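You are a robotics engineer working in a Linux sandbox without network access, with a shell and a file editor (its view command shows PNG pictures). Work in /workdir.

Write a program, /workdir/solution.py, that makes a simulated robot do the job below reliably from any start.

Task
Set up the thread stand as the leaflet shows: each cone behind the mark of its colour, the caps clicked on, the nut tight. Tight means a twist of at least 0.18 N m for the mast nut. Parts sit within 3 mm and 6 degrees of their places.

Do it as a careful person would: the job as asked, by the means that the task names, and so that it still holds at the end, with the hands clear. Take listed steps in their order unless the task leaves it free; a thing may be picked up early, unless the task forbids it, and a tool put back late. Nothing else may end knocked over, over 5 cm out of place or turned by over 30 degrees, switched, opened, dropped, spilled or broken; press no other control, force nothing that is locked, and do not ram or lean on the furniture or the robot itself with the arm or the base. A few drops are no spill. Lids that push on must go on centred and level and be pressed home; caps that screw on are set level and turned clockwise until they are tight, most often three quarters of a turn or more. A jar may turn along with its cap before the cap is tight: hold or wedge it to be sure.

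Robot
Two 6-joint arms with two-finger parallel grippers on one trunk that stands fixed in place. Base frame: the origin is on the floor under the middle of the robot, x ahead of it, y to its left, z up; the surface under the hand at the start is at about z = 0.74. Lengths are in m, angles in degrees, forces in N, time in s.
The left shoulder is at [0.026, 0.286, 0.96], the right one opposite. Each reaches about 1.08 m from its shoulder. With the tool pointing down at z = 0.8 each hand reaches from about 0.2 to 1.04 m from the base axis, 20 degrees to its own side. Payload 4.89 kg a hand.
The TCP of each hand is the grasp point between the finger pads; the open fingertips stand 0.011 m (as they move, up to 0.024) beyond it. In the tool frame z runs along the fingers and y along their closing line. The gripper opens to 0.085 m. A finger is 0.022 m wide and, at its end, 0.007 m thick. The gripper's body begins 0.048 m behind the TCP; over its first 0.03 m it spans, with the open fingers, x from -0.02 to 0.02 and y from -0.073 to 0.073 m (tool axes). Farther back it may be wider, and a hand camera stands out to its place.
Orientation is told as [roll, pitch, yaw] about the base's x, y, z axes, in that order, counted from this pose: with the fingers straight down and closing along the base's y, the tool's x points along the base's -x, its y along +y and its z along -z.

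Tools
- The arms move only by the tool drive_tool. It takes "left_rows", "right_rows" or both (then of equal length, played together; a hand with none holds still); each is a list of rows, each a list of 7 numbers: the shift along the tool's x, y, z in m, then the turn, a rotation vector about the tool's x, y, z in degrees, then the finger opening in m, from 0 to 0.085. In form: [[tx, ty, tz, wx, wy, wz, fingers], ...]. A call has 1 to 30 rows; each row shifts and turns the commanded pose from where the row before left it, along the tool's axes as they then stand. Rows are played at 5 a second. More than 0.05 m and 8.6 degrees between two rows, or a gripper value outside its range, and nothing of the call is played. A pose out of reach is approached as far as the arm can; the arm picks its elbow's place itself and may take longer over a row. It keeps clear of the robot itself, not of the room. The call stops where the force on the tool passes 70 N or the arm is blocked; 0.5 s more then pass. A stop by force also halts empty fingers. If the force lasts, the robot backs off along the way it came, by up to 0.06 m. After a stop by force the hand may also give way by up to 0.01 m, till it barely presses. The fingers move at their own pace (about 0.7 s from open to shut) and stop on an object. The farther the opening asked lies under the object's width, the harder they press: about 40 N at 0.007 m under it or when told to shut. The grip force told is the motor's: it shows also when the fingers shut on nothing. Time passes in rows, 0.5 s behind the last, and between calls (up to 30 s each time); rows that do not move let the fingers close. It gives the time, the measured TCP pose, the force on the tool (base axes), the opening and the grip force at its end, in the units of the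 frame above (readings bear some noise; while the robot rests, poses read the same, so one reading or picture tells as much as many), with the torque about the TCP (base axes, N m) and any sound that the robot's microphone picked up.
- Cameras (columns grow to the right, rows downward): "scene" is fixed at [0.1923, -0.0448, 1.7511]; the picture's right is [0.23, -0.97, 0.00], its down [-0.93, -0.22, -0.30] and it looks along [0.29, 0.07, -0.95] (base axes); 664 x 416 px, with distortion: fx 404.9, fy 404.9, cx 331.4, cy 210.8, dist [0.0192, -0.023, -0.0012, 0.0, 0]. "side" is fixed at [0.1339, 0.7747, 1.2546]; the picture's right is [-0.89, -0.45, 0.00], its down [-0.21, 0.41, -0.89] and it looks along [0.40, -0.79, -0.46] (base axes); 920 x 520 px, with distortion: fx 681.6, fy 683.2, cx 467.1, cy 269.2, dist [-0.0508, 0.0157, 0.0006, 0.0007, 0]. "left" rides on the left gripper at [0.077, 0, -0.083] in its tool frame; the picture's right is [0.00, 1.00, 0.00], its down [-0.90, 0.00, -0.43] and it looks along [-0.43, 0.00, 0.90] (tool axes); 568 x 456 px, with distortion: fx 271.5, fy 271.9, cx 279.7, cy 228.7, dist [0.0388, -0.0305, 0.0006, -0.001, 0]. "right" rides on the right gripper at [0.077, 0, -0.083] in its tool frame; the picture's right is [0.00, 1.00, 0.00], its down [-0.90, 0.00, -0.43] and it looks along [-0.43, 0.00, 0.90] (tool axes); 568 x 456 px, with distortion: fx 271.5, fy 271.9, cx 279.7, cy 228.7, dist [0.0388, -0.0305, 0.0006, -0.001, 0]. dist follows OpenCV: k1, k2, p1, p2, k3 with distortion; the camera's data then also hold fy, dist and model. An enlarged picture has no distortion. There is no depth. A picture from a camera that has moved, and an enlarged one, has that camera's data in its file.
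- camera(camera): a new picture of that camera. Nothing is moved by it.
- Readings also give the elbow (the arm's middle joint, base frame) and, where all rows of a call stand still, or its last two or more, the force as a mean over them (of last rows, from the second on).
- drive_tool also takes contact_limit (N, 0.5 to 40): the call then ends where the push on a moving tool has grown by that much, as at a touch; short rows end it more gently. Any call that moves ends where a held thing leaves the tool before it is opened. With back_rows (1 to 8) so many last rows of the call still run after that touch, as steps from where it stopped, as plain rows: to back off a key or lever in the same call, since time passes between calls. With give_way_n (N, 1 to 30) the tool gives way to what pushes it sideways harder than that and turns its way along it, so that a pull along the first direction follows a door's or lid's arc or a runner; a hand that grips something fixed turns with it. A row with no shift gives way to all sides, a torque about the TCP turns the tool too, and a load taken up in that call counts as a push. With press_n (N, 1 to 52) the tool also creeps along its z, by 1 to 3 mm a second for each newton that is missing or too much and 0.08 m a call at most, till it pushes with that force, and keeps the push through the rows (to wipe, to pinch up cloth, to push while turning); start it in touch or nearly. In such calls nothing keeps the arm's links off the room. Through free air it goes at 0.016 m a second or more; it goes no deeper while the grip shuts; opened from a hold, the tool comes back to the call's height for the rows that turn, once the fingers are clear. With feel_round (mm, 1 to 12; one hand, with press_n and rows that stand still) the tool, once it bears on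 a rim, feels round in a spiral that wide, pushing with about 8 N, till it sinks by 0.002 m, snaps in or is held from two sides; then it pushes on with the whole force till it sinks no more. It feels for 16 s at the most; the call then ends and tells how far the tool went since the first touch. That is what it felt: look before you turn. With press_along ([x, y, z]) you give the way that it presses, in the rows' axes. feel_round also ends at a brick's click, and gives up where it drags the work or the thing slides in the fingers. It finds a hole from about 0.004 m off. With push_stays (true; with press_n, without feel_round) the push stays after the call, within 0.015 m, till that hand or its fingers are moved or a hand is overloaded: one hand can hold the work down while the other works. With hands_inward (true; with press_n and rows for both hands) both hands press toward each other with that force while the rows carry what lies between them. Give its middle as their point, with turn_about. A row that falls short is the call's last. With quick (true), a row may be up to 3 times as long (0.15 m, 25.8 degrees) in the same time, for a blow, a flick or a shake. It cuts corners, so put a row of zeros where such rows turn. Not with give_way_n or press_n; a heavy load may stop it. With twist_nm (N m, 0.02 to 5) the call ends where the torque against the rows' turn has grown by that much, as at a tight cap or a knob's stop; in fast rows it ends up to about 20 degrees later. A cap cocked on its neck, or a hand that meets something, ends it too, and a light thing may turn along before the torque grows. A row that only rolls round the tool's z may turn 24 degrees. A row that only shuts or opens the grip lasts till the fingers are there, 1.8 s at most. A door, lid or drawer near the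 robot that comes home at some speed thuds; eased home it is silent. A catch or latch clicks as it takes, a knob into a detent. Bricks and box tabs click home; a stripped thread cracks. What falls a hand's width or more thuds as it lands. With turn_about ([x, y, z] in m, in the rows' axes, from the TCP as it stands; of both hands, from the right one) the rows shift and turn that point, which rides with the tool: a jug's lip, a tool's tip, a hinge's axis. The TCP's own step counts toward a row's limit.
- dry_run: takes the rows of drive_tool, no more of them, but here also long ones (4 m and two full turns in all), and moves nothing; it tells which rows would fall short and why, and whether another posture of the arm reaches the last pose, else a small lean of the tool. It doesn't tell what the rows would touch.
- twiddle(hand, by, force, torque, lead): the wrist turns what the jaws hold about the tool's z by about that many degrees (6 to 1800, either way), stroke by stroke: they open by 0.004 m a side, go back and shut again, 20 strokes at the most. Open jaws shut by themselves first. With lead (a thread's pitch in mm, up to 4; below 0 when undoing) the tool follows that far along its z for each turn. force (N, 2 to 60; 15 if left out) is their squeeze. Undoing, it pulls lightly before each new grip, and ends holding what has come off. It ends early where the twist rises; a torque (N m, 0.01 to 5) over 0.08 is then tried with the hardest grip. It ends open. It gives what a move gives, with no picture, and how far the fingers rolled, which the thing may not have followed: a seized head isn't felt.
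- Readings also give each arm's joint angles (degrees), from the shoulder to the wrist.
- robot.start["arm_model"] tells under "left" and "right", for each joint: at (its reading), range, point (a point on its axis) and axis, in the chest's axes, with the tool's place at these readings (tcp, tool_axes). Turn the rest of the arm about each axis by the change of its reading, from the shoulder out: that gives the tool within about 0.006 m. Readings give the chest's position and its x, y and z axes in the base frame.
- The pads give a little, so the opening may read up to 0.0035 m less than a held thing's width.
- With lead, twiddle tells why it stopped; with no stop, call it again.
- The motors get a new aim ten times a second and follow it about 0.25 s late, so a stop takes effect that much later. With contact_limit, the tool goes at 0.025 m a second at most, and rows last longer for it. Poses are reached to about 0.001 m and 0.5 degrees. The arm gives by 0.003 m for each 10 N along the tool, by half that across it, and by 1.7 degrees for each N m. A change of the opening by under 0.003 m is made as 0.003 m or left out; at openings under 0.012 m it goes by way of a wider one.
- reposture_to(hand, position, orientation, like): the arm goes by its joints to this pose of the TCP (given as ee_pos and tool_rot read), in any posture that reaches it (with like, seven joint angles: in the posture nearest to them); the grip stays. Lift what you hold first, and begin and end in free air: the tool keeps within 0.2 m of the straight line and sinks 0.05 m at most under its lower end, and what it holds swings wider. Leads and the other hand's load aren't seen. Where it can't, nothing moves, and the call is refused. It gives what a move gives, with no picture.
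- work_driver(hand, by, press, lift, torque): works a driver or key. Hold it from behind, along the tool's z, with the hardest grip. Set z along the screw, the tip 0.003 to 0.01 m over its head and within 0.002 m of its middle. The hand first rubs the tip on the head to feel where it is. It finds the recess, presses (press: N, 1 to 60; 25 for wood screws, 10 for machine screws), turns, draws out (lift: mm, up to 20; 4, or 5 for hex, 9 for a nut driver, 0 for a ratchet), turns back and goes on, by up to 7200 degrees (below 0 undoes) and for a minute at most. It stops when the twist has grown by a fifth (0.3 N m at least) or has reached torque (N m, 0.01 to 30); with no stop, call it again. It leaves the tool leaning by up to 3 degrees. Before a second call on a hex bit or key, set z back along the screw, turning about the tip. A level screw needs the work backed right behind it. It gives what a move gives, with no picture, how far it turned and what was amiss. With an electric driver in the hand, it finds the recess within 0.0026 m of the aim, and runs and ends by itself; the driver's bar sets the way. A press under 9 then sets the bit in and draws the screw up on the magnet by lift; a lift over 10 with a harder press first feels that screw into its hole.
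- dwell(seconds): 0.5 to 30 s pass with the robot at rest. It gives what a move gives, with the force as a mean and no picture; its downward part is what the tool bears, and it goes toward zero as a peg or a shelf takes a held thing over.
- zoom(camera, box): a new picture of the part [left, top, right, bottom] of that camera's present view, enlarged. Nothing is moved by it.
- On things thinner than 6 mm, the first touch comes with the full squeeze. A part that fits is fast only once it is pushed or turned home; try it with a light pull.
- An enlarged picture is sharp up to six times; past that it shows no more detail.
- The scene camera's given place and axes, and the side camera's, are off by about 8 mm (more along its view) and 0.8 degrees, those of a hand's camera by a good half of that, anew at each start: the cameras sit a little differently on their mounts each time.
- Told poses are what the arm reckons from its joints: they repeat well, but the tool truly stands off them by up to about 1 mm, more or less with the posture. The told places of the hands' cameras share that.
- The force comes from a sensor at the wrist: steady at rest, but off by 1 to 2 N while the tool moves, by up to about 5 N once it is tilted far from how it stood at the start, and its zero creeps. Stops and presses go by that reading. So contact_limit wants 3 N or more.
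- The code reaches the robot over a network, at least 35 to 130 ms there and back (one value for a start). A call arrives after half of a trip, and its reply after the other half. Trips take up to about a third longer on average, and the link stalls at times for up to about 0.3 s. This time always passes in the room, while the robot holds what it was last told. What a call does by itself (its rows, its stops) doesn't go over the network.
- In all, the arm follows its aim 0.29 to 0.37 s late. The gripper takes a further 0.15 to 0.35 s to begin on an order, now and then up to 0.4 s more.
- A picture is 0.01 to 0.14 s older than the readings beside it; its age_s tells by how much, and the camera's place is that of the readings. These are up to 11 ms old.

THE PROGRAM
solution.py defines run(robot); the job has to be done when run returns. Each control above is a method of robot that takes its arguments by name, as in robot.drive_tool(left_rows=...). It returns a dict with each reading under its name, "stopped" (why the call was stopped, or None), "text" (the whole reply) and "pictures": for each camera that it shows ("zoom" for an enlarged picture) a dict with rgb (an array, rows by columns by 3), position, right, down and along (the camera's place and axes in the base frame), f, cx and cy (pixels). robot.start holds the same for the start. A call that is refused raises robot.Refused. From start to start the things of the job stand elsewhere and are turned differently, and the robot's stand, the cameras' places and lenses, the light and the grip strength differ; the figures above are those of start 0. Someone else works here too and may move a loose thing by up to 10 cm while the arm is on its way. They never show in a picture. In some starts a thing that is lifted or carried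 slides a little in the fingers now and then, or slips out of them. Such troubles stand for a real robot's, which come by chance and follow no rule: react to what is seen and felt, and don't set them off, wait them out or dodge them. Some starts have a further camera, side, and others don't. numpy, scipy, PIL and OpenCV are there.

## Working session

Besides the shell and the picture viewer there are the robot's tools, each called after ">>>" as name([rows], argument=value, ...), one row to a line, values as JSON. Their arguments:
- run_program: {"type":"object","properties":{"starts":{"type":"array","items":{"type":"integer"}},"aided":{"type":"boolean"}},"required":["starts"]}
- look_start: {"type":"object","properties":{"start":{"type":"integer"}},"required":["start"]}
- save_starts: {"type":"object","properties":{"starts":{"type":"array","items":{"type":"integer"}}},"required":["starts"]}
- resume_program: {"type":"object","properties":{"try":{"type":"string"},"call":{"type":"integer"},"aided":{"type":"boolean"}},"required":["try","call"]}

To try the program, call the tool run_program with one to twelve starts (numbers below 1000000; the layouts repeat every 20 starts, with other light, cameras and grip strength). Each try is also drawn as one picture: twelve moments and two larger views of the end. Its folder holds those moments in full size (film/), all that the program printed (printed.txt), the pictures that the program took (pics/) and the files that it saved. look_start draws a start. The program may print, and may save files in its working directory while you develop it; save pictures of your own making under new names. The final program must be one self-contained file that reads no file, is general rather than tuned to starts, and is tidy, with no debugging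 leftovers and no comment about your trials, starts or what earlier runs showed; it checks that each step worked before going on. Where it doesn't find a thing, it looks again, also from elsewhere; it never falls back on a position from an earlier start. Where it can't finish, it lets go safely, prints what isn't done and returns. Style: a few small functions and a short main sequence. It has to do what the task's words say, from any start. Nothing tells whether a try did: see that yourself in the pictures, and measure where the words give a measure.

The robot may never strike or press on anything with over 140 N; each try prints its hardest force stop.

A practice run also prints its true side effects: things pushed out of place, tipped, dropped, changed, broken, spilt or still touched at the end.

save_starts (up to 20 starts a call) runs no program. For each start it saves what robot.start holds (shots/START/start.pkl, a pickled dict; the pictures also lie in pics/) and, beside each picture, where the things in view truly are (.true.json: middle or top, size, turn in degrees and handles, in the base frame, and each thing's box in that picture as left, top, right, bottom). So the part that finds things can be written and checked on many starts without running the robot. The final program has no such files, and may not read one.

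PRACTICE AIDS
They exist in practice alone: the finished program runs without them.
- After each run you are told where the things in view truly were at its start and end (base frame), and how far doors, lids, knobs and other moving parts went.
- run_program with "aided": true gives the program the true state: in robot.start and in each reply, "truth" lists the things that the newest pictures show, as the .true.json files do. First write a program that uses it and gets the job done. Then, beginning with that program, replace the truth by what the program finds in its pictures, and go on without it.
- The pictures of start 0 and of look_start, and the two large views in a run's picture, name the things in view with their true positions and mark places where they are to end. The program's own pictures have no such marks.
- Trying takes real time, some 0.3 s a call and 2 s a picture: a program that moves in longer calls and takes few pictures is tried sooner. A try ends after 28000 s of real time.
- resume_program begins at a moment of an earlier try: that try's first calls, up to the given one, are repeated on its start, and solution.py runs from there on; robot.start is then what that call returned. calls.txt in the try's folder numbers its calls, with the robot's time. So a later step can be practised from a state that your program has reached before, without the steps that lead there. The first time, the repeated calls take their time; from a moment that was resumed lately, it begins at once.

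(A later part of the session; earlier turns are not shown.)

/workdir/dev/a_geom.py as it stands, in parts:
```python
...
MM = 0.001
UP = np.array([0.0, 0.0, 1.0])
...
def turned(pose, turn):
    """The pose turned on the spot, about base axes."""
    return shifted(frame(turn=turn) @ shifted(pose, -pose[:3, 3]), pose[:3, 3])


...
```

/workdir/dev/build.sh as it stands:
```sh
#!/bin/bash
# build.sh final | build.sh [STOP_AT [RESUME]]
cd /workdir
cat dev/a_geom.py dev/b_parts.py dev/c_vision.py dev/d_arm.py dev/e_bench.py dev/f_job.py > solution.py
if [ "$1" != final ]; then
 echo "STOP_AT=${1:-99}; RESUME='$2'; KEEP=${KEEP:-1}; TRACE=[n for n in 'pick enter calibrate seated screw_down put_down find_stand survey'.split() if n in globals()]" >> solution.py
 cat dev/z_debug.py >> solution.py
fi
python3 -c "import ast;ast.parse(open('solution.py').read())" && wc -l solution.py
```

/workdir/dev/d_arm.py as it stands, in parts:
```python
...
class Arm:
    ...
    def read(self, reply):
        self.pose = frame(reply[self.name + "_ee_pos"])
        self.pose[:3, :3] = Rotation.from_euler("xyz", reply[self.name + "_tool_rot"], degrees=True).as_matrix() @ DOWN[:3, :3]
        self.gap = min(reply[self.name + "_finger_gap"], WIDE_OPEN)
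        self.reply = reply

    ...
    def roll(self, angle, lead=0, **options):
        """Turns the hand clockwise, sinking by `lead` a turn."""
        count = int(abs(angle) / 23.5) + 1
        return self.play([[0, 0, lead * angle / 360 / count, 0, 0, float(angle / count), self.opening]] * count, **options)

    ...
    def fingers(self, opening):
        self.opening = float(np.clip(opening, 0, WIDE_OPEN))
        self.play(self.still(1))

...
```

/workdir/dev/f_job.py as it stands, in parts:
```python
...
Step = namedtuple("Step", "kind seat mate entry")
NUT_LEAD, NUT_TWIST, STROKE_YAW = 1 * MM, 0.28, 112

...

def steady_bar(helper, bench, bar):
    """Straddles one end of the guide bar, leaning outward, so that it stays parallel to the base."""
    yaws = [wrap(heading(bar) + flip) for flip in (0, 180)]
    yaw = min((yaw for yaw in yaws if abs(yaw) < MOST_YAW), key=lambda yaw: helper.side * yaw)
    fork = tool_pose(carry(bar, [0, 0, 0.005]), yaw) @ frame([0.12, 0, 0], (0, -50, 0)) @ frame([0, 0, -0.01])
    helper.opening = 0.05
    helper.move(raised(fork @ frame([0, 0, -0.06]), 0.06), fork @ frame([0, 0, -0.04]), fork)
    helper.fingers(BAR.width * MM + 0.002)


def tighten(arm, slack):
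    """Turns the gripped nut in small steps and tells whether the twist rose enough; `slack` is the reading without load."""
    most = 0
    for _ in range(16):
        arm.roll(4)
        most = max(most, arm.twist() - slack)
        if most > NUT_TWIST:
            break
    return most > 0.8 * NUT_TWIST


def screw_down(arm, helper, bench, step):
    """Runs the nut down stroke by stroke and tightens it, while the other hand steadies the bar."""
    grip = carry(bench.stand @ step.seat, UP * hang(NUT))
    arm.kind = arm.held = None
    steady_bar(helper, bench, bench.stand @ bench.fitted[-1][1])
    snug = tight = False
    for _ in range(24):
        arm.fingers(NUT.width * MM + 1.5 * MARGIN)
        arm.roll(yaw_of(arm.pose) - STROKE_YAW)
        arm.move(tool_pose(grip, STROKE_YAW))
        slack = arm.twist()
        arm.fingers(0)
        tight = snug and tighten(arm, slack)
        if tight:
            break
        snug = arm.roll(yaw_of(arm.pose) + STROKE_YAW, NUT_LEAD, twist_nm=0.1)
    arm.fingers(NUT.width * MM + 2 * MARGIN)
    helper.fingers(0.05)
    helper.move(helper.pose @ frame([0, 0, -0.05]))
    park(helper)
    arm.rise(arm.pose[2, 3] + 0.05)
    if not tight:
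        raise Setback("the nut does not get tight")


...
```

```bash
cd /workdir; cat dev/a_geom.py dev/b_parts.py
```

```text
import contextlib
import itertools
from collections import namedtuple
from functools import cached_property

import cv2
import numpy as np
from scipy.optimize import least_squares
from scipy.spatial.transform import Rotation

MM = 0.001
UP = np.array([0.0, 0.0, 1.0])


# ---------------------------------------------------------------- frames

def frame(position=(0, 0, 0), turn=(0, 0, 0)):
    """4x4 pose from a position and a rotation vector in degrees."""
    pose = np.eye(4)
    pose[:3, :3] = Rotation.from_rotvec(turn, degrees=True).as_matrix()
    pose[:3, 3] = position
    return pose


def inv(pose):
    return np.linalg.inv(pose)


def carry(pose, points):
    return np.asarray(points, float) @ pose[:3, :3].T + pose[:3, 3]


def unit(vectors):
    return vectors / np.maximum(np.linalg.norm(vectors, axis=-1, keepdims=True), 1e-12)


def turn_of(pose):
    return Rotation.from_matrix(pose[:3, :3]).as_rotvec(degrees=True)


def heading(pose):
    return np.degrees(np.arctan2(pose[1, 0], pose[0, 0]))


def tilt(pose):
    return np.degrees(np.arccos(np.clip(pose[2, 2], -1, 1)))


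def wrap(angle, period=360):
    return (angle + period / 2) % period - period / 2


def apart(a, b):
    """Level distance of two poses."""
    return np.linalg.norm(a[:2, 3] - b[:2, 3])


def shifted(pose, shift):
    return frame(shift) @ pose


def raised(pose, height):
    return shifted(pose, UP * height)


def turned(pose, turn):
    """The pose turned on the spot, about base axes."""
    return shifted(frame(turn=turn) @ shifted(pose, -pose[:3, 3]), pose[:3, 3])


# ---------------------------------------------------------------- shapes (given in mm, kept in m)

def circle(x, y, radius, z, count=36):
    """Points of a level circle, with their tangents."""
    a = np.arange(count) * 2 * np.pi / count
    return np.c_[x + radius * np.cos(a), y + radius * np.sin(a), z + 0 * a, -np.sin(a), np.cos(a), 0 * a]


def line(a, b):
    """Points of a straight edge, with their tangents."""
    a, b = np.array(a, float), np.array(b, float)
    count = int(np.clip(np.linalg.norm(b - a) / (2 * MM), 4, 20))
    steps = np.arange(1, count + 1) / (count + 1)
    return np.c_[a + np.outer(steps, b - a), np.tile(unit(b - a), (count, 1))]


class Round:
    """An upright cylinder or cone frustum."""

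    def __init__(self, low_radius, top_radius, low, top, x=0, y=0):
        self.r0, self.r1, self.z0, self.z1, self.x, self.y = MM * np.array([low_radius, top_radius, low, top, x, y])

    def corners(self):
        return self.rims()[:, :3]

    def rims(self):
        ends = {(self.r0, self.z0), (self.r1, self.z1)}
        return np.vstack([circle(self.x, self.y, r, z, int(np.clip(r / MM * 4, 16, 48))) for r, z in ends])

    def edges(self, eye):
        if self.z1 - self.z0 < 4 * MM:
            return self.rims()
        slope = (self.r1 - self.r0) / (self.z1 - self.z0)
        dx, dy = eye[0] - self.x, eye[1] - self.y
        cos = (self.r0 + slope * (eye[2] - self.z0)) / max(np.hypot(dx, dy), 1e-9)
        flanks = np.arctan2(dy, dx) + np.arccos(cos) * np.array([-1, 1]) if abs(cos) < 1 else []
        return np.vstack([self.rims()] + [line(*[(self.x + r * np.cos(a), self.y + r * np.sin(a), z)
                                                 for r, z in ((self.r0, self.z0), (self.r1, self.z1))]) for a in flanks])

    def distance(self, p):
        radius = np.interp(p[..., 2], [self.z0, self.z1], [self.r0, self.r1])
        return outside(np.hypot(p[..., 0] - self.x, p[..., 1] - self.y) - radius,
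                       np.maximum(self.z0 - p[..., 2], p[..., 2] - self.z1))


class Box:
    """An upright box; with no height, a rectangle."""

    def __init__(self, length, width, low, top, x=0, y=0):
        self.middle = MM * np.array([x, y, (low + top) / 2])
        self.half = MM * np.array([length, width, top - low]) / 2

    def corners(self):
        return self.middle + self.half * np.array(list(itertools.product((-1, 1), repeat=3)))

    def edges(self, eye):
        c = self.corners()
        pairs = {(i, i | bit) for i in range(8) for bit in (1, 2, 4) if not i & bit}
        return np.vstack([line(c[i], c[j]) for i, j in sorted(pairs) if self.half[2] > 0 or not (i | j) & 1])

    def distance(self, p):
        return outside(*np.moveaxis(np.abs(p - self.middle) - self.half, -1, 0))


class Stroke:
    """A single straight edge."""

    def __init__(self, start, end):
        self.points = line(MM * np.array(start), MM * np.array(end))

    def edges(self, eye):
        return self.points


def outside(*overshoots):
    """Signed distance from how far a point lies beyond each pair of faces."""
    beyond = np.array(overshoots)
    return np.linalg.norm(np.maximum(beyond, 0), axis=0) + np.minimum(beyond.max(axis=0), 0)


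def ring(radius, z, x=0, y=0):
    return Round(radius, radius, z, z, x, y)


def corners(solids):
    return np.vstack([solid.corners() for solid in solids])


def distance(solids, pose, points):
    local = carry(inv(pose), points)
    return np.min([solid.distance(local) for solid in solids] + [np.ones(local.shape[:-1])], axis=0)


def hidden(points, eye, solids, pose):
    """Which points the solids hide from the eye."""
    steps = np.r_[0.6, 1.2, 2, 3, 4.5, np.arange(6, 40, 3), np.arange(40, 260, 5)] * MM
    steps = np.minimum(steps, np.linalg.norm(eye - points, axis=1, keepdims=True) - 0.03)
    sight = points[:, None] + unit(eye - points)[:, None] * steps[..., None]
    return (distance(solids, pose, sight) < -0.15 * MM).any(axis=1)


# ---------------------------------------------------------------- the parts, the stand and the gripper

# solids: the body, standing on the origin; lines: holes and prints that show as edges; period: the turn that maps it
# onto itself (0 if round); width: across the grip; tips: height of the fingertips on it; squeeze: opening under width;
# blank: those of its solids that lack its colour.
Kind = namedtuple("Kind", "name colour solids lines period width tips squeeze blank", defaults=(0, 0, 0, 0, ()))

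TABLE_GUESS = 0.74
SLAB_TOP, SOCKET_TOP, PIN_TOP = 14, 35, 122
PIN_X, PIN_Y, MARK_Y = (-122, -52, 52, 122), 8, -32
THREAD_COLOURS = ("yellow", "green", "red", "blue")

PINS = [Round(3, 3, SLAB_TOP, PIN_TOP - 0.9, x, PIN_Y) for x in PIN_X]
MARKS = [Box(39.4, 14.5, SLAB_TOP, SLAB_TOP, x, MARK_Y) for x in PIN_X]
SLAB = Box(320, 88, 0, SLAB_TOP)
STAND = Kind("stand", "white", PINS + [Box(23.8, 19.9, SLAB_TOP, SOCKET_TOP, 0, PIN_Y)],
             MARKS + [ring(2.1, PIN_TOP, x, PIN_Y) for x in PIN_X] + [Box(14.7, 10.7, SOCKET_TOP, SOCKET_TOP, 0, PIN_Y)], 360)
CUSHION = Kind("cushion", "dark", [Round(27, 27, 0, 8.4), Round(27, 26.4, 8.4, 9)], [ring(4.6, 9), ring(3.5, 7.9)], 0, 54, 2, 10)
HOLDER = Kind("holder", "white", [Round(17.4, 15.2, 0, 22.5), Round(13, 13, 22.5, 35.2), Round(13, 12.3, 35.2, 36)],
              [ring(4.3, 36), ring(3.3, 35)], 0, 26, 24, 6)
TUBE = Round(15.1, 15.1, 78.5, 85)
CONES = {colour: Kind(colour + " cone", colour, [Round(26.5, 26.5, 0, 5), Round(26.4, 18.5, 5, 78.5), TUBE],
                      [ring(10.5, 85)], 0, 42.5, 53, 7.5, [TUBE]) for colour in THREAD_COLOURS}
CAP = Kind("cap", "dark", [Round(17, 17, 0, 2), Round(17, 16.4, 2, 2.6), Round(9, 9, 2.6, 17.1), Round(9, 8.2, 17.1, 17.9)],
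           [ring(9, 14.4)], 0, 18, 4.5, 18)
SHANK_END = [Box(13.6, 9.6, 0, 0)] * 4
FOOT = Kind("mast foot", "teal", [Box(13.8, 9.8, 0, 75), Box(21.8, 17.8, 75, 101.8)],
            SHANK_END + [Box(14.8, 10.8, 101.5, 101.5)], 180, 18, 82, 18)
ROD = Kind("mast rod", None, [Box(13.8, 9.8, 0, 89), Box(21.8, 17.8, 89, 93.8), Box(13.8, 9.8, 93.8, 102.8),
                              Round(2.9, 2.9, 102.8, 115.2)], SHANK_END + [ring(2.1, 116)], 180, 18, 80, 18)
BAR = Kind("guide bar", "orange", [Box(267.6, 19.8, 0, 10)],
           [Box(14.9, 10.9, 10, 10)] + [Box(8.1, 8.1, 10, 10, x) for x in PIN_X], 180, 20, 1.5, 20)
NUT = Kind("nut", "red", [Round(7, 7, 0, 2.5), Round(13.1, 13.1, 2.5, 12.5)], [ring(12.6, 13), ring(4.2, 13), ring(3.3, 12.1)], 0, 26, 3.5, 7)
PIN_END = Kind("pin", None, [Round(3, 3, SLAB_TOP - PIN_TOP, -0.9)], [ring(2.1, 0)])
SOCKET = Kind("socket", None, [Box(23.8, 19.9, -21, 0)], [Box(14.7, 10.7, 0, 0)], 180)
FOOT_HEAD = Kind("foot's head", None, [Box(21.8, 17.8, -27, -0.2)], [Box(14.8, 10.8, -0.5, -0.5)], 180)
SPIGOT = Kind("spigot", None, [Box(21.8, 17.8, -14, -9.2), Box(13.8, 9.8, -9.2, -0.2), Round(2.9, 2.9, -0.2, 12.2)],
              [ring(2.1, 13)], 180)
STUD = Kind("stud", None, [Round(2.9, 2.9, -13, -0.8), Box(267.6, 19.8, -22, -12)],
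            [ring(2.1, 0), Box(14.9, 10.9, -12, -12)], 180)
RACK = Kind("rack", "wood", [Box(110, 56, 0, 24)], [], 180)
RACK_FLOOR, RACK_HOLE = 4, 30
LEAFLET, LEAFLET_LEAN = Box(120, 420, 0, 297, 60), frame(turn=(0, 30, 0))
OPEN_PADS = Kind("pads", "dark", [], [Stroke((x0, side * y0, z0), (x1, side * y1, z1)) for side in (-1, 1) for x0, y0, z0, x1, y1, z1 in (
    (-11, 42.7, -22, -11, 42.7, 4), (-8, 43.15, 11, 8, 43.15, 11), (11, 44, 6.8, 11, 48.5, 6.8), (11, 44.5, -27.1, 11, 49, -27.1),
    (11, 44.05, -23, 11, 44.05, 5), (11, 50.3, -23, 11, 50.3, 3))])
PALM = 47 * MM


def fingertip(opening):
    """How far the fingertips stand beyond the TCP: they swing on a 57 mm link."""
    return np.sqrt(0.05715 ** 2 - (opening / 2 - 0.0051) ** 2) - 0.0322


def gripper(opening):
    """The gripper's solids in the tool frame."""
    tip, half = fingertip(opening) / MM, opening / 2 / MM
    fingers = [Box(length, width, tip - back, tip - front, 0, side * (half + offset)) for side in (-1, 1)
               for length, width, back, front, offset in ((22, 7, 38, 0, 3.5), (22, 7, 45, 6, 10), (28, 32, 60, 42, 16))]
    return fingers + [Box(39, 2 * max(half + 32, 67), -100, tip - 58), Round(40, 40, -200, -95), Round(62, 62, -320, -190),
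                      Box(70, 30, -130, -86, 65), Box(24, 36, -125, -79, -46)]


def sole(opening):
    """Points on the gripper's faces that lead the way down."""
    grid = MM * np.mgrid[-60:101:4, -80:81:4].reshape(2, -1).T
    faces = [(solid, np.c_[grid, np.full(len(grid), solid.corners()[:, 2].max())]) for solid in gripper(opening)]
    return np.vstack([face[solid.distance(face) < MM] for solid, face in faces] + [solid.corners() for solid, _ in faces])
```

```bash
cd /workdir; cat dev/c_vision.py; cat dev/z_debug.py; cat dev/lg.sh
```

```text
# ---------------------------------------------------------------- pictures

class View:
    """A picture of the camera that sits at `mount` on the tool; `blockers` are (solids, pose) pairs in its way."""

    def __init__(self, picture, tool, mount, mount_error=np.eye(4), blockers=()):
        self.rgb = picture["rgb"]
        self.size = np.array(self.rgb.shape[1::-1])
        self.focal = np.array([picture["f"], picture.get("fy", picture["f"])])
        self.centre = np.array([picture["cx"], picture["cy"]]) - 0.5
        self.dist = np.array(picture.get("dist", np.zeros(5)), float)
        self.told = frame(carry(tool, mount))
        self.told[:3, :3] = Rotation.from_matrix(np.array([picture[k] for k in ("right", "down", "along")]).T).as_matrix()
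        self.pose = self.told @ mount_error
        self.tool, self.blockers = tool, list(blockers)

    @property
    def eye(self):
        return self.pose[:3, 3]

    def pixels(self, in_camera):
        depth = np.maximum(in_camera[..., 2], 0.005)
        x, y = in_camera[..., 0] / depth, in_camera[..., 1] / depth
        r = np.minimum(x * x + y * y, 2.2)
        k1, k2, p1, p2, _ = self.dist
        scale = 1 + k1 * r + k2 * r * r + 2 * p1 * y + 2 * p2 * x
        return np.stack([x * scale + p2 * r, y * scale + p1 * r], -1) * self.focal + self.centre

    def project(self, points):
        return self.pixels(carry(inv(self.pose), points))

    def hit(self, pixels, z):
        """Where the pixels' rays meet the level plane at z."""
        flat = (np.reshape(pixels, (-1, 1, 2)) - self.centre) / self.focal
        flat = cv2.undistortPoints(flat, np.eye(3), self.dist)[:, 0]
        rays = np.c_[flat, np.ones(len(flat))] @ self.pose[:3, :3].T
        return self.eye + rays * (z - self.eye[2]) / np.minimum(rays[:, 2:], -1e-3)

    def inside(self, pixels, margin=0):
        return ((pixels >= margin) & (pixels <= self.size - 1 - margin)).all(-1)

    def silhouette(self, solids, pose):
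        mask = np.zeros(self.rgb.shape[:2], np.uint8)
        for solid in solids:
            points = carry(inv(self.pose) @ pose, solid.corners())
            if points[:, 2].min() > 0.02:
                cv2.fillConvexPoly(mask, cv2.convexHull(np.int32(self.pixels(points) * 8)), 1, shift=3)
        return mask

    @cached_property
    def clear(self):
        """The pixels that no blocker covers."""
        covered = sum(self.silhouette(*blocker) for blocker in self.blockers)
        return cv2.dilate(covered, np.ones((9, 9), np.uint8)) == 0

    @cached_property
    def tones(self):
        """Log brightness, red over green and green over blue, each against the bare table near by."""
        log = np.log(cv2.GaussianBlur(np.float32(self.rgb), (0, 0), 0.8) + 8)
        tones = np.dstack([log.mean(2), log[..., 0] - log[..., 1], log[..., 1] - log[..., 2]])
        small = tones[::4, ::4]
        spots = self.hit(np.stack(np.mgrid[:self.size[1]:4, :self.size[0]:4][::-1], -1), TABLE_GUESS).reshape(small.shape)
        brownish = (small[..., 1:].sum(2) > 0.08) & (small[..., 0] > 4.2)
        likely = brownish & (np.abs(spots[..., 0] - 0.58) < 0.26) & (np.abs(spots[..., 1]) < 0.6)
        table = usual = np.median(small[likely] if likely.sum() > 200 else small.reshape(-1, 3), axis=0)
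        for slack in (1.3, 1, 1):
            bare = np.float32((np.abs(small - table) < slack * np.array([0.22, 0.05, 0.05])).all(2))[..., None]
            blurred = cv2.GaussianBlur(np.dstack([small * bare, bare]), (0, 0), 7)
            table = (blurred[..., :3] + 0.003 * usual) / (blurred[..., 3:] + 0.003)
        return tones - cv2.resize(table, tuple(map(int, self.size)))

    @cached_property
    def colours(self):
        light, red, yellow = np.moveaxis(self.tones, -1, 0)
        warm = red + yellow
        plain = (np.abs(red + 0.1) < 0.2) & (np.abs(yellow + 0.13) < 0.22)
        masks = dict(white=plain & (light > -0.06) & (warm - 0.25 * np.minimum(light, 0.3) < -0.14),
                     dark=plain & ((light < -0.05) & (warm < -0.15) | (light < -0.33) & (warm < -0.02)),
                     red=(red > 0.33) & (yellow < 0.15),
                     orange=(yellow > 0.13) & (red > -0.03) & (red < 0.5) & (warm > 0.22),
                     wood=(yellow > 0.06) & (np.abs(red) < 0.2),
                     table=(np.abs(light) < 0.25) & (np.abs(red) < 0.07) & (np.abs(yellow) < 0.06),
                     yellow=(yellow > 0.25) & (red > -0.25) & (red < 0.1),
                     green=(red < -0.27) & (yellow > 0.03),
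                     teal=(red < -0.35) & (yellow < 0.03) & (yellow > -0.32),
                     blue=(red < -0.25) & (yellow < -0.33))
        masks["mark"] = np.any([masks[colour] for colour in THREAD_COLOURS], axis=0)
        return {name: mask & self.clear for name, mask in masks.items()}

    def sample(self, mask, points):
        """The mask's value at the points, and whether they are in sight."""
        pixels = np.round(self.project(points)).astype(int)
        u, v = np.moveaxis(np.clip(pixels, 0, self.size - 1), -1, 0)
        seen = self.inside(pixels) & self.clear[v, u]
        return mask[v, u] & seen, seen

    def blobs(self, colour, least=8):
        """The pixels of each patch of that colour."""
        count, labels, stats, _ = cv2.connectedComponentsWithStats(np.uint8(self.colours[colour]))
        return [np.argwhere(labels[y:y + h, x:x + w] == i)[:, ::-1] + (x, y)
                for i, (x, y, w, h, area) in enumerate(stats) if i and area >= least]


# ---------------------------------------------------------------- finding things by colour

def agreement(views, probes, poses):
    """For each pose, how well its probes (colour, points, weight) land on their colours."""
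    score = 0
    for colour, points, weight in probes:
        spots = points @ poses[:, :3, :3].transpose(0, 2, 1) + poses[:, None, :3, 3]
        hits, seen = np.sum([view.sample(view.colours[colour], spots) for view in views], axis=(0, 3))
        score = score + weight * hits / np.maximum(seen, 0.8 * len(points))
    return score


def slide(views, probes, pose, span, swing=0):
    """(score, pose): the best pose within `span` and `swing` degrees of the given one, on its level."""
    for shrink in (1, 1 / 3, 1 / 9):
        steps = np.linspace(-1, 1, 7) * shrink
        spins = [turned(pose, UP * angle) for angle in (steps * swing if swing else [0])]
        poses = np.repeat(spins, 49, axis=0)
        offsets = np.tile(list(itertools.product(steps, steps)), (len(spins), 1))
        poses[:, :2, 3] += offsets * span
        scores = agreement(views, probes, poses)
        best = np.argmax(scores - 1e-3 * np.linalg.norm(offsets, axis=1))
        pose = poses[best]
    return scores[best], pose


def best_of(views, probes, poses, span, swing):
    """(score, pose): the likeliest of the poses, refined."""
    seeds = np.argsort(-agreement(views, probes, np.array(poses)))[:4]
    return max((slide(views, probes, poses[i], span, swing) for i in seeds), key=lambda found: found[0])


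def outline_probes(view, kind, pose, height):
    """Probes within and just round the outline that the part would show; None if it would be out of sight."""
    body = view.silhouette(kind.solids, pose) & ~view.silhouette(kind.blank, pose)
    thin, thick = (cv2.getStructuringElement(cv2.MORPH_ELLIPSE, (n, n)) for n in (3, 9))
    probes = []
    for mask, weight in ((cv2.erode(body, thin), 1), (cv2.dilate(body, thick) - cv2.dilate(body, thin), -1)):
        pixels = cv2.findNonZero(mask)
        if pixels is None:
            return None
        pixels = pixels[np.random.default_rng(0).integers(len(pixels), size=120)]
        probes.append((kind.colour, carry(inv(pose), view.hit(pixels, height)), weight))
    return probes


def middle(kind):
    return (corners(kind.solids).min(0) + corners(kind.solids).max(0)) / 2


def long_axis(points):
    """Heading along which the points spread most."""
    along = np.linalg.eigh(np.cov(points[:, :2].T))[1][:, 1]
    return np.degrees(np.arctan2(along[1], along[0]))


def spot(view, kind, floor, least=0.76):
    """(score, pose) of each part of that kind that stands upright on the level `floor` in a wide picture."""
    found, height = [], floor + middle(kind)[2]
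    for blob in view.blobs(kind.colour):
        spots = view.hit(blob, height)
        pose = frame([*spots.mean(0)[:2], floor], UP * (long_axis(spots) if kind.period else 0))
        if not in_work_area(pose) or not 0.35 < len(blob) / max(view.silhouette(kind.solids, pose).sum(), 1) < 2.2:
            continue
        for span in (0.02, 0.008, 0.003):
            probes = outline_probes(view, kind, pose, height)
            score, pose = slide([view], probes, pose, span, span * 400 if kind.period else 0) if probes else (0, pose)
        if score > least and view.sample(view.clear, carry(pose, corners(kind.solids)))[1].mean() > 0.9:
            found.append((score, pose))
    return found


def in_work_area(pose):
    return 0.2 < pose[0, 3] < 1.0 and abs(pose[1, 3]) < 0.68


def slab_points(xs, ys):
    return MM * np.array([(x, y, SLAB_TOP) for x in xs for y in ys])


def stand_probes(colours=("mark",) * 4):
    prints = [(colour, slab_points(x + np.arange(-16, 17, 8), MARK_Y + np.array([-4, 0, 4])), 0.15) for colour, x in zip(colours, PIN_X)]
    gaps = slab_points([x + d for x in PIN_X for d in (-25, 25)] + [0], MARK_Y + np.array([-4, 4]))
    bare = slab_points([-154, -87, -20, 20, 87, 154], [-18, 36])
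    return prints + [("white", gaps, 0.25), ("white", bare, 0.15)]


def spot_stand(view, floor, *hunches):
    """(score, pose) of the empty stand, from any two of its marks; its white slab tells which way it faces."""
    blobs = [blob for colour in THREAD_COLOURS for blob in view.blobs(colour, 20)]
    spots = [view.hit(blob, floor + SLAB_TOP * MM) for blob in blobs]
    marks = [points.mean(0) for points in spots if 0.005 < np.linalg.norm(points.std(0)) < 0.018]
    poses = list(hunches)
    for (a, b), (xa, xb) in itertools.product(itertools.permutations(marks, 2), itertools.combinations(PIN_X, 2)):
        if abs(np.linalg.norm(b - a) - (xb - xa) * MM) < 0.014:
            pose = frame([*(a + b)[:2] / 2, floor], UP * np.degrees(np.arctan2(*(b - a)[1::-1])))
            poses.append(pose @ frame([-(xa + xb) / 2 * MM, -MARK_Y * MM, 0]))
    return best_of([view], stand_probes(), poses, 0.009, 2) if poses else (0, None)


def spot_moved_stand(view, stand, colours):
    """(score, pose) of the stand within 12 cm of where it stood."""
    shifts = np.array([frame([x, y, 0]) for x in np.arange(-0.12, 0.121, 0.012) for y in np.arange(-0.12, 0.121, 0.008)])
    poses = stand @ shifts[:, None] @ np.array([frame(turn=UP * yaw) for yaw in range(-36, 37, 4)])
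    return best_of([view], stand_probes(colours), poses.reshape(-1, 4, 4), 0.009, 2)


def mark_colours(views, stand):
    """The colour of the mark before each pin."""
    votes = [[sum(view.sample(view.colours[colour], carry(stand, slab_points(x + np.arange(-14, 15, 4), [MARK_Y])))[0].sum()
                  for view in views) for colour in THREAD_COLOURS] for x in PIN_X]
    order = max(itertools.permutations(range(4)), key=lambda order: sum(votes[i][c] for i, c in enumerate(order)))
    return [THREAD_COLOURS[c] for c in order]


def spot_leaflet(views, floor):
    """(score, pose) of the big white sheet that leans behind the parts."""
    def on_leaflet(ys, zs):
        return carry(LEAFLET_LEAN, [(0, y, z) for y in ys for z in zs])

    half, across, up = LEAFLET.half[1], np.linspace(-0.2, 0.2, 15), np.linspace(0.01, 0.2, 7)
    within = np.vstack([on_leaflet(across, [0.006, 0.012, 0.1, 0.19]), on_leaflet([0.008 - half, half - 0.008], up)])
    beside = np.vstack([np.c_[np.full(15, -0.012), across, np.zeros(15)], on_leaflet([-0.012 - half, half + 0.012], up)])
    probes = [("white", within, 1), ("white", beside, -1)]
    poses = [frame([x, y, floor], UP * yaw) for x in np.arange(0.5, 1.0, 0.02)
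             for y in np.arange(-0.4, 0.41, 0.04) for yaw in range(-40, 41, 8)]
    return best_of(views, probes, poses, 0.03, 6)


# ---------------------------------------------------------------- measuring things by their edges

def visible_edges(view, kind, pose, others):
    """The part's edge points and tangents (in its own frame) that the view should show."""
    edges = np.vstack([shape.edges(carry(inv(pose), view.eye)) for shape in kind.solids + kind.lines])
    edges = edges[view.inside(view.project(carry(pose, edges[:, :3])), 4)]
    for solids, place in [(kind.solids, pose), *view.blockers, *others] if kind.solids else []:
        edges = edges[~hidden(carry(pose, edges[:, :3]), view.eye, solids, place)]
    return edges


def edge_pixels(view, edges, pose):
    """Where the edge points fall in the picture, their normals there, and how many pixels a millimetre spans."""
    points = carry(pose, edges[:, :3])
    pixels = view.project(points)
    normals = unit(view.project(points + 1e-4 * edges[:, 3:] @ pose[:3, :3].T) - pixels)[:, ::-1] * (-1, 1)
    return pixels, normals, MM * view.focal[0] / np.linalg.norm(points.mean(0) - view.eye)


def contrast(view, pixels, normals, blur):
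    """How sharply the picture changes along the normals, at the given blur."""
    image = cv2.GaussianBlur(np.sqrt(np.float32(view.rgb) + 4), (0, 0), blur)
    ahead, behind = (cv2.remap(image, np.float32(pixels + side * blur / 2 * normals), None, cv2.INTER_LINEAR,
                               borderMode=cv2.BORDER_REPLICATE) for side in (1, -1))
    return np.linalg.norm(ahead - behind, axis=2)


def match_edges(view, edges, pose, reach):
    """Pairs the edge points with the picture's edges within `reach` mm: points, pixels, normals and the reach in pixels."""
    pixels, normals, scale = edge_pixels(view, edges, pose)
    reach = max(2.0, reach * scale)
    steps = np.linspace(-1.1, 1.1, 23) * reach
    slope = contrast(view, pixels + normals * steps[:, None, None], normals, np.clip(reach / 8, 0.9, 3))
    before, here, after = slope[:-2], slope[1:-1], slope[2:]
    merit = np.sqrt(here) * np.exp(-(steps[1:-1, None] / reach) ** 2) * (here >= before) * (here > after) * (here > 0.09)
    best = merit.argmax(0), np.arange(len(pixels))
    bend = np.minimum(before[best] - 2 * here[best] + after[best], -1e-6)
    offsets = steps[1 + best[0]] + 0.1 * reach * (before[best] - after[best]) / (2 * bend)
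    found = merit[best] > 0
    return edges[found, :3], (pixels + normals * offsets[:, None])[found], normals[found], reach


def fit(view, kind, guess, spread, others=(), pivot=0):
    """The part's pose by its edges, and the share of them that match.

    `spread` is the doubt in the guess along and about the part's axes (mm, degrees), at the height `pivot` on it."""
    def pose_at(change):
        return guess @ frame(UP * pivot + change[:3] * spread[:3] * MM, change[3:] * spread[3:]) @ frame(-UP * pivot)

    def slopes(measure):
        return np.stack([(measure(change + step) - measure(change)) / 0.01 for step in np.eye(6) * 0.01], -1)

    change, draw = np.zeros(6), np.random.default_rng(0)
    for width, blur in ((1.2, 0.7), (0.4, 0.4)):
        edges = visible_edges(view, kind, pose_at(change), others)
        if len(edges) < 16:
            return guess, 0
        pixels, normals, scale = edge_pixels(view, edges, pose_at(change))
        trials = np.vstack([np.zeros(6), draw.normal(0, width, (900, 6))])
        moves = np.moveaxis(slopes(lambda at: view.project(carry(pose_at(at), edges[:, :3]))) @ trials.T, -1, 0)
        merit = np.sqrt(contrast(view, pixels + moves, normals, max(blur * scale, 1))).mean(1)
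        change = change + trials[np.argmax(merit * (1 - 0.004 * ((change + trials) ** 2).sum(1)))]
    edges = visible_edges(view, kind, pose_at(change), others)
    for reach in (1.6, 1.2, 0.8, 0.5, 0.4):
        points, pixels, normals, limit = match_edges(view, edges, pose_at(change), reach) if len(edges) else [[]] * 4
        if len(points) < 12:
            return guess, 0

        def misses(at):
            return ((view.project(carry(pose_at(at), points)) - pixels) * normals).sum(1) / limit

        slope = slopes(misses)
        for _ in range(4):
            miss = misses(change)
            weighted = slope.T * (600 / len(miss) / (1 + (3 * miss) ** 2) ** 2)
            change = change - np.linalg.solve(weighted @ slope + np.eye(6), weighted @ miss + change)
    return pose_at(change), (np.abs(misses(change)) < 0.5).sum() / len(edges)


def solve_mount(views, stands, pads):
    """The hand camera's mount error and the stand's pose that explain where each view alone put the stand and the pads."""
    on_stand = np.vstack([slab_points(PIN_X, [MARK_Y]), MM * np.array([(x, PIN_Y, z) for x in PIN_X for z in (SLAB_TOP, 90)])])
    on_pads = corners([Box(22, 90, -20, 5)])[:8 if pads else 0]
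    seen = [view.project(np.vstack([carry(stand, on_stand), carry(pad, on_pads)]))
            for view, stand, pad in zip(views, stands, pads or stands)]
    start = frame([*stands[0][:2, 3], TABLE_GUESS], UP * heading(stands[0]))
    doubt = np.array([5, 5, 5, 0.6, 0.6, 0.6, 30, 30, 2, 10])

    def unpack(x):
        return frame(x[:3] * MM, x[3:6]), start @ frame(x[6:9] * MM, UP * x[9])

    def misses(x):
        error, stand = unpack(x)
        points = [carry(inv(view.told @ error), np.vstack([carry(stand, on_stand), carry(view.tool, on_pads)])) for view in views]
        return np.concatenate([(view.pixels(here) - pixels)[view.inside(pixels)].ravel() for view, here, pixels in zip(views, points, seen)])

    x = least_squares(lambda x: np.r_[misses(x), x / doubt], np.zeros(10), loss="soft_l1", f_scale=0.5).x
    return *unpack(x), np.sqrt(np.mean(misses(x) ** 2))


def calibration(views, stands):
    """Mount error, stand and miss in pixels, from views of the stand with the fingers wide open."""
    stands = [fit(view, STAND, stand, (3, 3, 5, 0.8, 0.8, 1))[0] for view, stand in zip(views, stands)]
    pads = None
    for _ in range(3):
        error, stand, miss = solve_mount(views, stands, pads)
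        for view in views:
            view.pose = view.told @ error
        stands = [fit(view, STAND, stand, (1, 1, 1, 0.3, 0.3, 0.4))[0] for view in views]
        pads = [fit(view, OPEN_PADS, view.tool, (1, 1, 1, 0.2, 0.2, 0.2))[0] for view in views]
    return solve_mount(views, stands, pads)


# ======================= DEV ONLY =======================
import pickle, time, traceback, os
from PIL import Image
np.set_printoptions(precision=2, suppress=True, linewidth=200)
_LOG = open("log.txt", "w"); _N = [0]; _CAL = [bool(RESUME)]; _T0 = time.time()
def log(*a):
    print(f"[{_N[0]}|{time.time()-_T0:.0f}s]", *a, file=_LOG, flush=True)
def pp(p): return f"({p[0,3]*1000:.1f},{p[1,3]*1000:.1f},{p[2,3]*1000:.1f}|{np.round(turn_of(p),1)})"
class _Robot:
    def __init__(s, r): s._r = r; s.start = r.start; s.Refused = r.Refused; s.truth = r.start.get("truth")
    def __getattr__(s, name):
        f = getattr(s._r, name)
        def call(**kw):
            _N[0] += 1
            r = f(**kw)
            if r.get("truth"): s.truth = r["truth"]
            if name not in ("camera", "zoom"):
                h = kw.get("hand") or ("left" if "left_rows" in kw else "right")
                rows = kw.get(h + "_rows", [])
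                opt = {k: v for k, v in kw.items() if not k.endswith("rows")}
                extra = [l for l in r["text"].split("\n") if not l.startswith(("left_", "right_", "chest", "time", "left joints", "right joints"))]
                log("  ", name[:5], h[0], len(rows), opt or "", "t", r.get("time"), r.get(h + "_ee_pos"), r.get(h + "_tool_rot"), "F", r.get(h + "_force"),
                    "gap", r.get(h + "_finger_gap"), r.get(h + "_grip_force"), "Tq", r.get(h + "_ft_torque"), "STOP" if r["stopped"] else "", " / ".join(e for e in extra if e.strip() and not e.startswith("Played"))[:400])
            return r
        return call
_fit = fit
def fit(view, kind, guess, spread, *a, **k):
    views = [view]; pose, share = _fit(view, kind, guess, spread, *a, **k)
    others = k.get("others", a[0] if a else ())
    if kind is OPEN_PADS or (kind is STAND and not _CAL[0]): return pose, share
    log("fit", kind.name, "share", round(float(share), 2), pp(pose), "d", pp(inv(guess) @ pose))
    v = views[-1]; im = v.rgb.copy()
    try:
        for u in v.project(carry(pose, visible_edges(v, kind, pose, others)[:, :3])):
            cv2.circle(im, tuple(int(x * 16) for x in u), 14, (255, 0, 255), -1, cv2.LINE_AA, 4)
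        tag = f"f{_N[0]:03d}{kind.name.split()[-1][:3]}"
        Image.fromarray(im).save(tag + ".jpg", quality=85)
        if KEEP:
            for v in views:
                for key in ("clear", "tones", "colours"): v.__dict__.pop(key, None)
            pickle.dump(([dict(v.__dict__, blockers=[([n for n, k in _ALL.items() if k.solids is b[0]] + [None])[0:1] + [b[1]] for b in v.blockers], gap=getattr(v, "gap", 0)) for v in views], kind.name, guess, spread, pose, share, [([n for n, k in _ALL.items() if k.solids is o[0]][0], o[1]) for o in others]), open(tag + ".pkl", "wb"))
    except Exception as e: log("drawfail", e)
    return pose, share
_move = Arm.move
def _m(self, *goals, **k):
    r = _move(self, *goals, **k)
    d, w = (self.pose[:3, 3] - goals[-1][:3, 3]) * 1000, turn_of(self.pose @ inv(goals[-1]))
    if np.abs(d).max() > 0.6 or np.abs(w).max() > 0.3: log("      off goal", np.round(d, 1), np.round(w, 1))
    return r
Arm.move = _m
_view = Arm.view
def _v(self, *a):
    v = _view(self, *a); v.gap = self.gap; return v
Arm.view = _v
def _trace(name):
    f = globals()[name]
    def g(*a, **k):
        log(">", name, *[getattr(x, "name", None) or getattr(getattr(x, "kind", None), "name", "") for x in a])
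        try: return f(*a, **k)
        except Setback as e:
            if not getattr(e, "seen", 0): log("SETBACK", e)
            e.seen = 1; raise
    globals()[name] = g
_ALL = {k.name: k for k in [*LOOSE_KINDS, FOOT, ROD, STAND]}
def _dump(arms, bench):
    return dict(arms=[{k: (v.name if k == "kind" and v else v) for k, v in a.__dict__.items() if k not in ("robot", "reply", "lens")} | dict(lens=dict(a.lens.__dict__, blockers=[])) for a in arms],
                bench=dict(bench.__dict__, loose=[(p.kind.name, *p[1:]) for p in bench.loose], fitted=[(k.name, s) for k, s in bench.fitted]), n=_N[0])
def _restore(robot, S):
    arms = []
    for d in S["arms"]:
        a = Arm.__new__(Arm); a.__dict__.update(d); a.robot = robot; a.lens = View.__new__(View); a.lens.__dict__.update(d['lens']); a.kind = _ALL.get(a.kind); a.sounds = []; arms.append(a)
    b = Bench(); b.__dict__.update(S["bench"]); b.loose = [Part(_ALL[p[0]], *p[1:]) for p in b.loose]; b.fitted = [(_ALL[k], s) for k, s in b.fitted]
    _N[0] = S["n"]
    return arms, b
_assemble = assemble
def assemble(arms, bench, step, attempt):
    k = len(bench.fitted); _CAL[0] = True
    if k >= STOP_AT: raise KeyboardInterrupt
    pickle.dump(_dump(arms, bench), open(f"state{k:02d}{'_%d' % attempt if attempt else ''}.pkl", "wb"))
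    log("==== STEP", k, step.kind.name, "try", attempt, "loose:", " ".join(f"{p.kind.name[:3]}{p.pose[0,3]*100:.0f},{p.pose[1,3]*100:.0f}" for p in bench.loose))
    return _assemble(arms, bench, step, attempt)
for _n in TRACE: _trace(_n)
import builtins
def print(*a, **k):
    if k: return builtins.print(*a, **k)
    log("PRINT", *a)
    if "Setback" not in str(a[0]): builtins.print(str(" ".join(map(str, a)))[:120])
_run = run
def run(robot):
    global get_bearings, steps, Arm, Bench
    robot = _Robot(robot)
    try:
        if RESUME:
            arms, bench = _restore(robot, pickle.load(open(RESUME, "rb")))
            for step in steps(bench.colours)[len(bench.fitted):]: persist(arms, bench, lambda attempt: assemble(arms, bench, step, attempt))
            withdraw(arms, bench); print("The thread stand is set up.")
        else: _run(robot)
    except KeyboardInterrupt: pass
    except Exception: log(traceback.format_exc()); print(traceback.format_exc()[-120:])
    log("END")
#!/bin/bash
# lg.sh rundir [from-regex [n]]
f=$(ls -d /workdir/runs/$1*/ | head -1)log.txt
if [ -n "$2" ]; then grep -m1 -A${3:-60} -E "$2" $f; else cat $f; fi | grep -v '^ ' | sed 's/  */ /g; s/, /,/g' | cut -c1-${W:-230}
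```

```bash
cd /workdir; grep -n "twist_nm" runs/020_start0/log.txt | tail -4 | cut -c1-330; tail -60 runs/020_start0/log.txt | grep drive | sed -E 's/.* t ([0-9.]+) \[[^]]*\] (\[[^]]*\]) F (\[[^]]*\]) gap ([0-9.]+) ([0-9.]+) Tq (\[[^]]*\]).*/\1 \2 \3 \4 \6/' | head -60
```

```text
95:[442|364s]    drive r 10 {'twist_nm': 0.1} t 742.0 [0.6162, -0.0422, 0.9661] [-0.1, 0.0, -112.0] F [0.0, 0.3, -0.2] gap 0.0269 39.5 Tq [-0.06, -0.02, 0.05]  
101:[447|406s]    drive r 10 {'twist_nm': 0.1} t 751.8 [0.616, -0.0424, 0.9663] [0.2, -0.3, -112.0] F [-0.2, -0.2, 0.2] gap 0.0269 39.8 Tq [0.03, 0.01, 0.03]  
107:[452|450s]    drive r 10 {'twist_nm': 0.1} t 761.0 [0.6166, -0.0417, 0.9673] [-0.3, -0.1, -28.4] F [0.3, 0.1, 0.2] gap 0.0269 39.5 Tq [-0.06, -0.01, -0.01] STOP stopped in row 8 (right hand): the torque grew by the amount asked; the commanded pose is now the measured one
129:[473|568s]    drive r 7 {'twist_nm': 0.1} t 783.6 [0.6165, -0.0423, 0.9672] [0.0, 0.1, 25.3] F [0.9, 0.8, -0.1] gap 0.0263 39.7 Tq [-0.02, -0.2, -0.19] STOP stopped in row 3 (right hand): the torque grew by the amount asked; the commanded pose is now the measured one
739.2 [0.0, 0.2, 111.8] [-0.2, 0.3, -0.1] 0.0269 [-0.05, -0.01, 0.02]
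742.0 [-0.1, 0.0, -112.0] [0.0, 0.3, -0.2] 0.0269 [-0.06, -0.02, 0.05]
743.3 [-0.1, 0.0, -112.1] [0.0, 0.3, 0.0] 0.0356 [-0.06, -0.01, 0.02]
746.1 [0.1, -0.1, 111.9] [0.1, -0.1, -0.2] 0.0356 [-0.01, 0.02, 0.03]
747.5 [0.1, -0.1, 112.3] [0.1, 0.0, 0.0] 0.0356 [0.0, 0.02, 0.02]
749.0 [0.1, -0.1, 112.3] [0.0, -0.4, -0.1] 0.0269 [0.05, 0.0, 0.02]
751.8 [0.2, -0.3, -112.0] [-0.2, -0.2, 0.2] 0.0269 [0.03, 0.01, 0.03]
752.9 [0.2, -0.3, -112.1] [-0.2, 0.1, -0.1] 0.0356 [-0.03, -0.02, 0.01]
755.7 [-0.1, 0.0, 112.0] [-0.1, 0.0, 0.1] 0.0356 [0.0, -0.02, 0.02]
757.1 [-0.1, 0.0, 111.8] [-0.3, 0.0, -0.1] 0.0356 [-0.02, -0.04, 0.01]
758.4 [0.0, 0.5, 111.8] [-0.2, -0.1, 0.2] 0.0269 [-0.01, -0.04, 0.01]
761.0 [-0.3, -0.1, -28.4] [0.3, 0.1, 0.2] 0.0269 [-0.06, -0.01, -0.01]
762.4 [-0.3, -0.1, -26.4] [-0.4, 0.3, 0.0] 0.0356 [-0.05, -0.06, 0.02]
764.4 [0.1, 0.2, 111.9] [-0.1, 0.1, -0.5] 0.0356 [-0.03, -0.03, 0.02]
765.7 [0.1, 0.3, 111.9] [-0.1, 0.3, -0.5] 0.0356 [-0.05, -0.02, 0.02]
767.1 [0.1, 0.3, 111.9] [0.0, 0.1, 0.0] 0.0269 [-0.03, -0.01, 0.02]
768.0 [0.1, 0.3, 108.2] [-0.6, 0.0, 0.0] 0.0269 [0.0, -0.02, 0.08]
769.0 [0.1, 0.3, 104.2] [-0.3, 0.4, 0.0] 0.0269 [-0.06, 0.01, 0.09]
770.0 [0.1, 0.3, 100.0] [-0.5, 0.1, -0.3] 0.0269 [-0.03, -0.02, 0.09]
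770.9 [0.1, 0.3, 96.3] [-0.6, -0.1, 0.0] 0.0269 [0.0, -0.02, 0.1]
771.9 [0.1, 0.2, 92.3] [-0.4, 0.6, -0.2] 0.0269 [-0.07, 0.01, 0.11]
772.8 [0.1, 0.2, 88.1] [-0.9, 0.0, -0.1] 0.0269 [0.0, -0.04, 0.12]
773.8 [0.1, 0.2, 84.0] [-0.6, 0.3, 0.3] 0.0269 [-0.08, 0.0, 0.12]
774.8 [0.1, 0.2, 80.2] [-0.8, 0.3, 0.1] 0.0269 [-0.05, -0.04, 0.14]
775.7 [0.2, 0.2, 76.4] [-1.1, -0.5, 0.1] 0.0269 [0.0, -0.01, 0.15]
776.7 [0.2, 0.3, 72.4] [-1.0, -0.4, -0.1] 0.0269 [0.02, -0.04, 0.15]
777.6 [0.2, 0.3, 68.2] [-0.4, -0.3, 0.2] 0.0269 [-0.01, 0.04, 0.16]
778.6 [0.1, 0.3, 64.4] [-0.6, 0.2, 0.3] 0.0269 [-0.06, 0.0, 0.17]
779.6 [0.1, 0.3, 60.4] [-1.1, 0.2, 0.1] 0.0269 [-0.06, -0.08, 0.17]
780.5 [0.1, 0.3, 56.6] [-0.8, -0.4, 0.2] 0.0269 [-0.01, 0.05, 0.18]
781.5 [0.1, 0.2, 52.4] [-1.0, -0.4, 0.2] 0.0269 [0.01, -0.01, 0.2]
782.5 [0.1, 0.3, 48.4] [-1.1, 0.0, 0.2] 0.0269 [-0.06, 0.01, 0.19]
783.6 [0.0, 0.1, 25.3] [0.9, 0.8, -0.1] 0.0263 [-0.02, -0.2, -0.19]
784.8 [0.0, 0.1, 26.3] [0.1, -0.2, 0.4] 0.0353 [0.01, 0.01, 0.01]
786.3 [0.1, 0.1, 112.1] [-0.1, 0.1, 0.3] 0.0353 [-0.02, -0.01, 0.01]
787.7 [0.1, 0.1, 111.9] [-0.1, 0.0, 0.0] 0.0353 [-0.01, -0.02, 0.01]
789.0 [0.1, 0.1, 111.9] [0.1, 0.1, 0.2] 0.026 [-0.02, 0.02, 0.01]
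790.0 [0.3, 0.0, 108.6] [-2.3, -0.7, 0.3] 0.026 [-0.01, 0.02, 0.27]
791.0 [0.3, 0.0, 104.3] [-1.8, -0.6, 0.0] 0.026 [-0.02, -0.04, 0.27]
791.9 [0.4, -0.1, 100.7] [-2.1, -1.0, -0.1] 0.026 [-0.02, 0.04, 0.28]
792.9 [0.4, -0.1, 96.4] [-1.4, -1.0, -0.1] 0.026 [0.02, 0.05, 0.27]
793.9 [0.4, -0.1, 92.6] [-1.3, -0.4, 0.2] 0.026 [-0.02, 0.01, 0.3]
795.2 [0.4, -0.1, 92.0] [0.1, 0.2, 0.2] 0.0381 [-0.04, 0.01, 0.01]
796.6 [-0.3, -50.1, -87.9] [2.9, -3.3, -2.8] 0.0501 [-0.01, 0.31, -0.26]
798.1 [-0.3, -50.1, -87.9] [2.2, -3.0, -2.2] 0.0501 [0.04, 0.26, -0.22]
799.7 [-0.3, -50.0, -87.9] [1.8, -3.5, -2.4] 0.0501 [0.05, 0.22, -0.17]
803.5 [-0.2, -0.1, -0.3] [-0.4, -0.2, -0.1] 0.0851 [0.06, -0.05, -0.01]
805.0 [0.2, -0.1, 92.0] [-0.2, -0.1, -0.1] 0.0381 [0.0, -0.01, 0.01]
806.6 [0.2, -0.1, 92.0] [0.0, 0.0, -0.2] 0.0381 [-0.02, -0.01, 0.01]
810.2 [-0.2, 0.1, -0.2] [0.0, -0.1, -0.1] 0.0851 [0.0, 0.01, 0.01]
```

```bash
cd /workdir; python3 - <<'E'
p='dev/f_job.py'; s=open(p).read()
s=s.replace('''    for _ in range(16):
        arm.roll(4)
''','''    for _ in range(26):
        arm.roll(8)
''')
s=s.replace('''    steady_bar(helper, bench, bench.stand @ bench.fitted[-1][1])
''','''    steady_bar(helper, turned(bench.stand @ bench.fitted[-1][1], UP * MAST_PLAY / 4))
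''')
s=s.replace("def steady_bar(helper, bench, bar):","def steady_bar(helper, bar):")
s=s.replace("NUT_LEAD, NUT_TWIST, STROKE_YAW = 1 * MM, 0.28, 112","NUT_LEAD, NUT_TWIST, STROKE_YAW, MAST_PLAY = 1 * MM, 0.28, 112, 9")
s=s.replace("helper.opening = 0.05\n","helper.opening = 0.06\n").replace("helper.fingers(0.05)","helper.fingers(0.06)")
open(p,'w').write(s)
E
KEEP=0 dev/build.sh 99
```

```text
1312 solution.py
```

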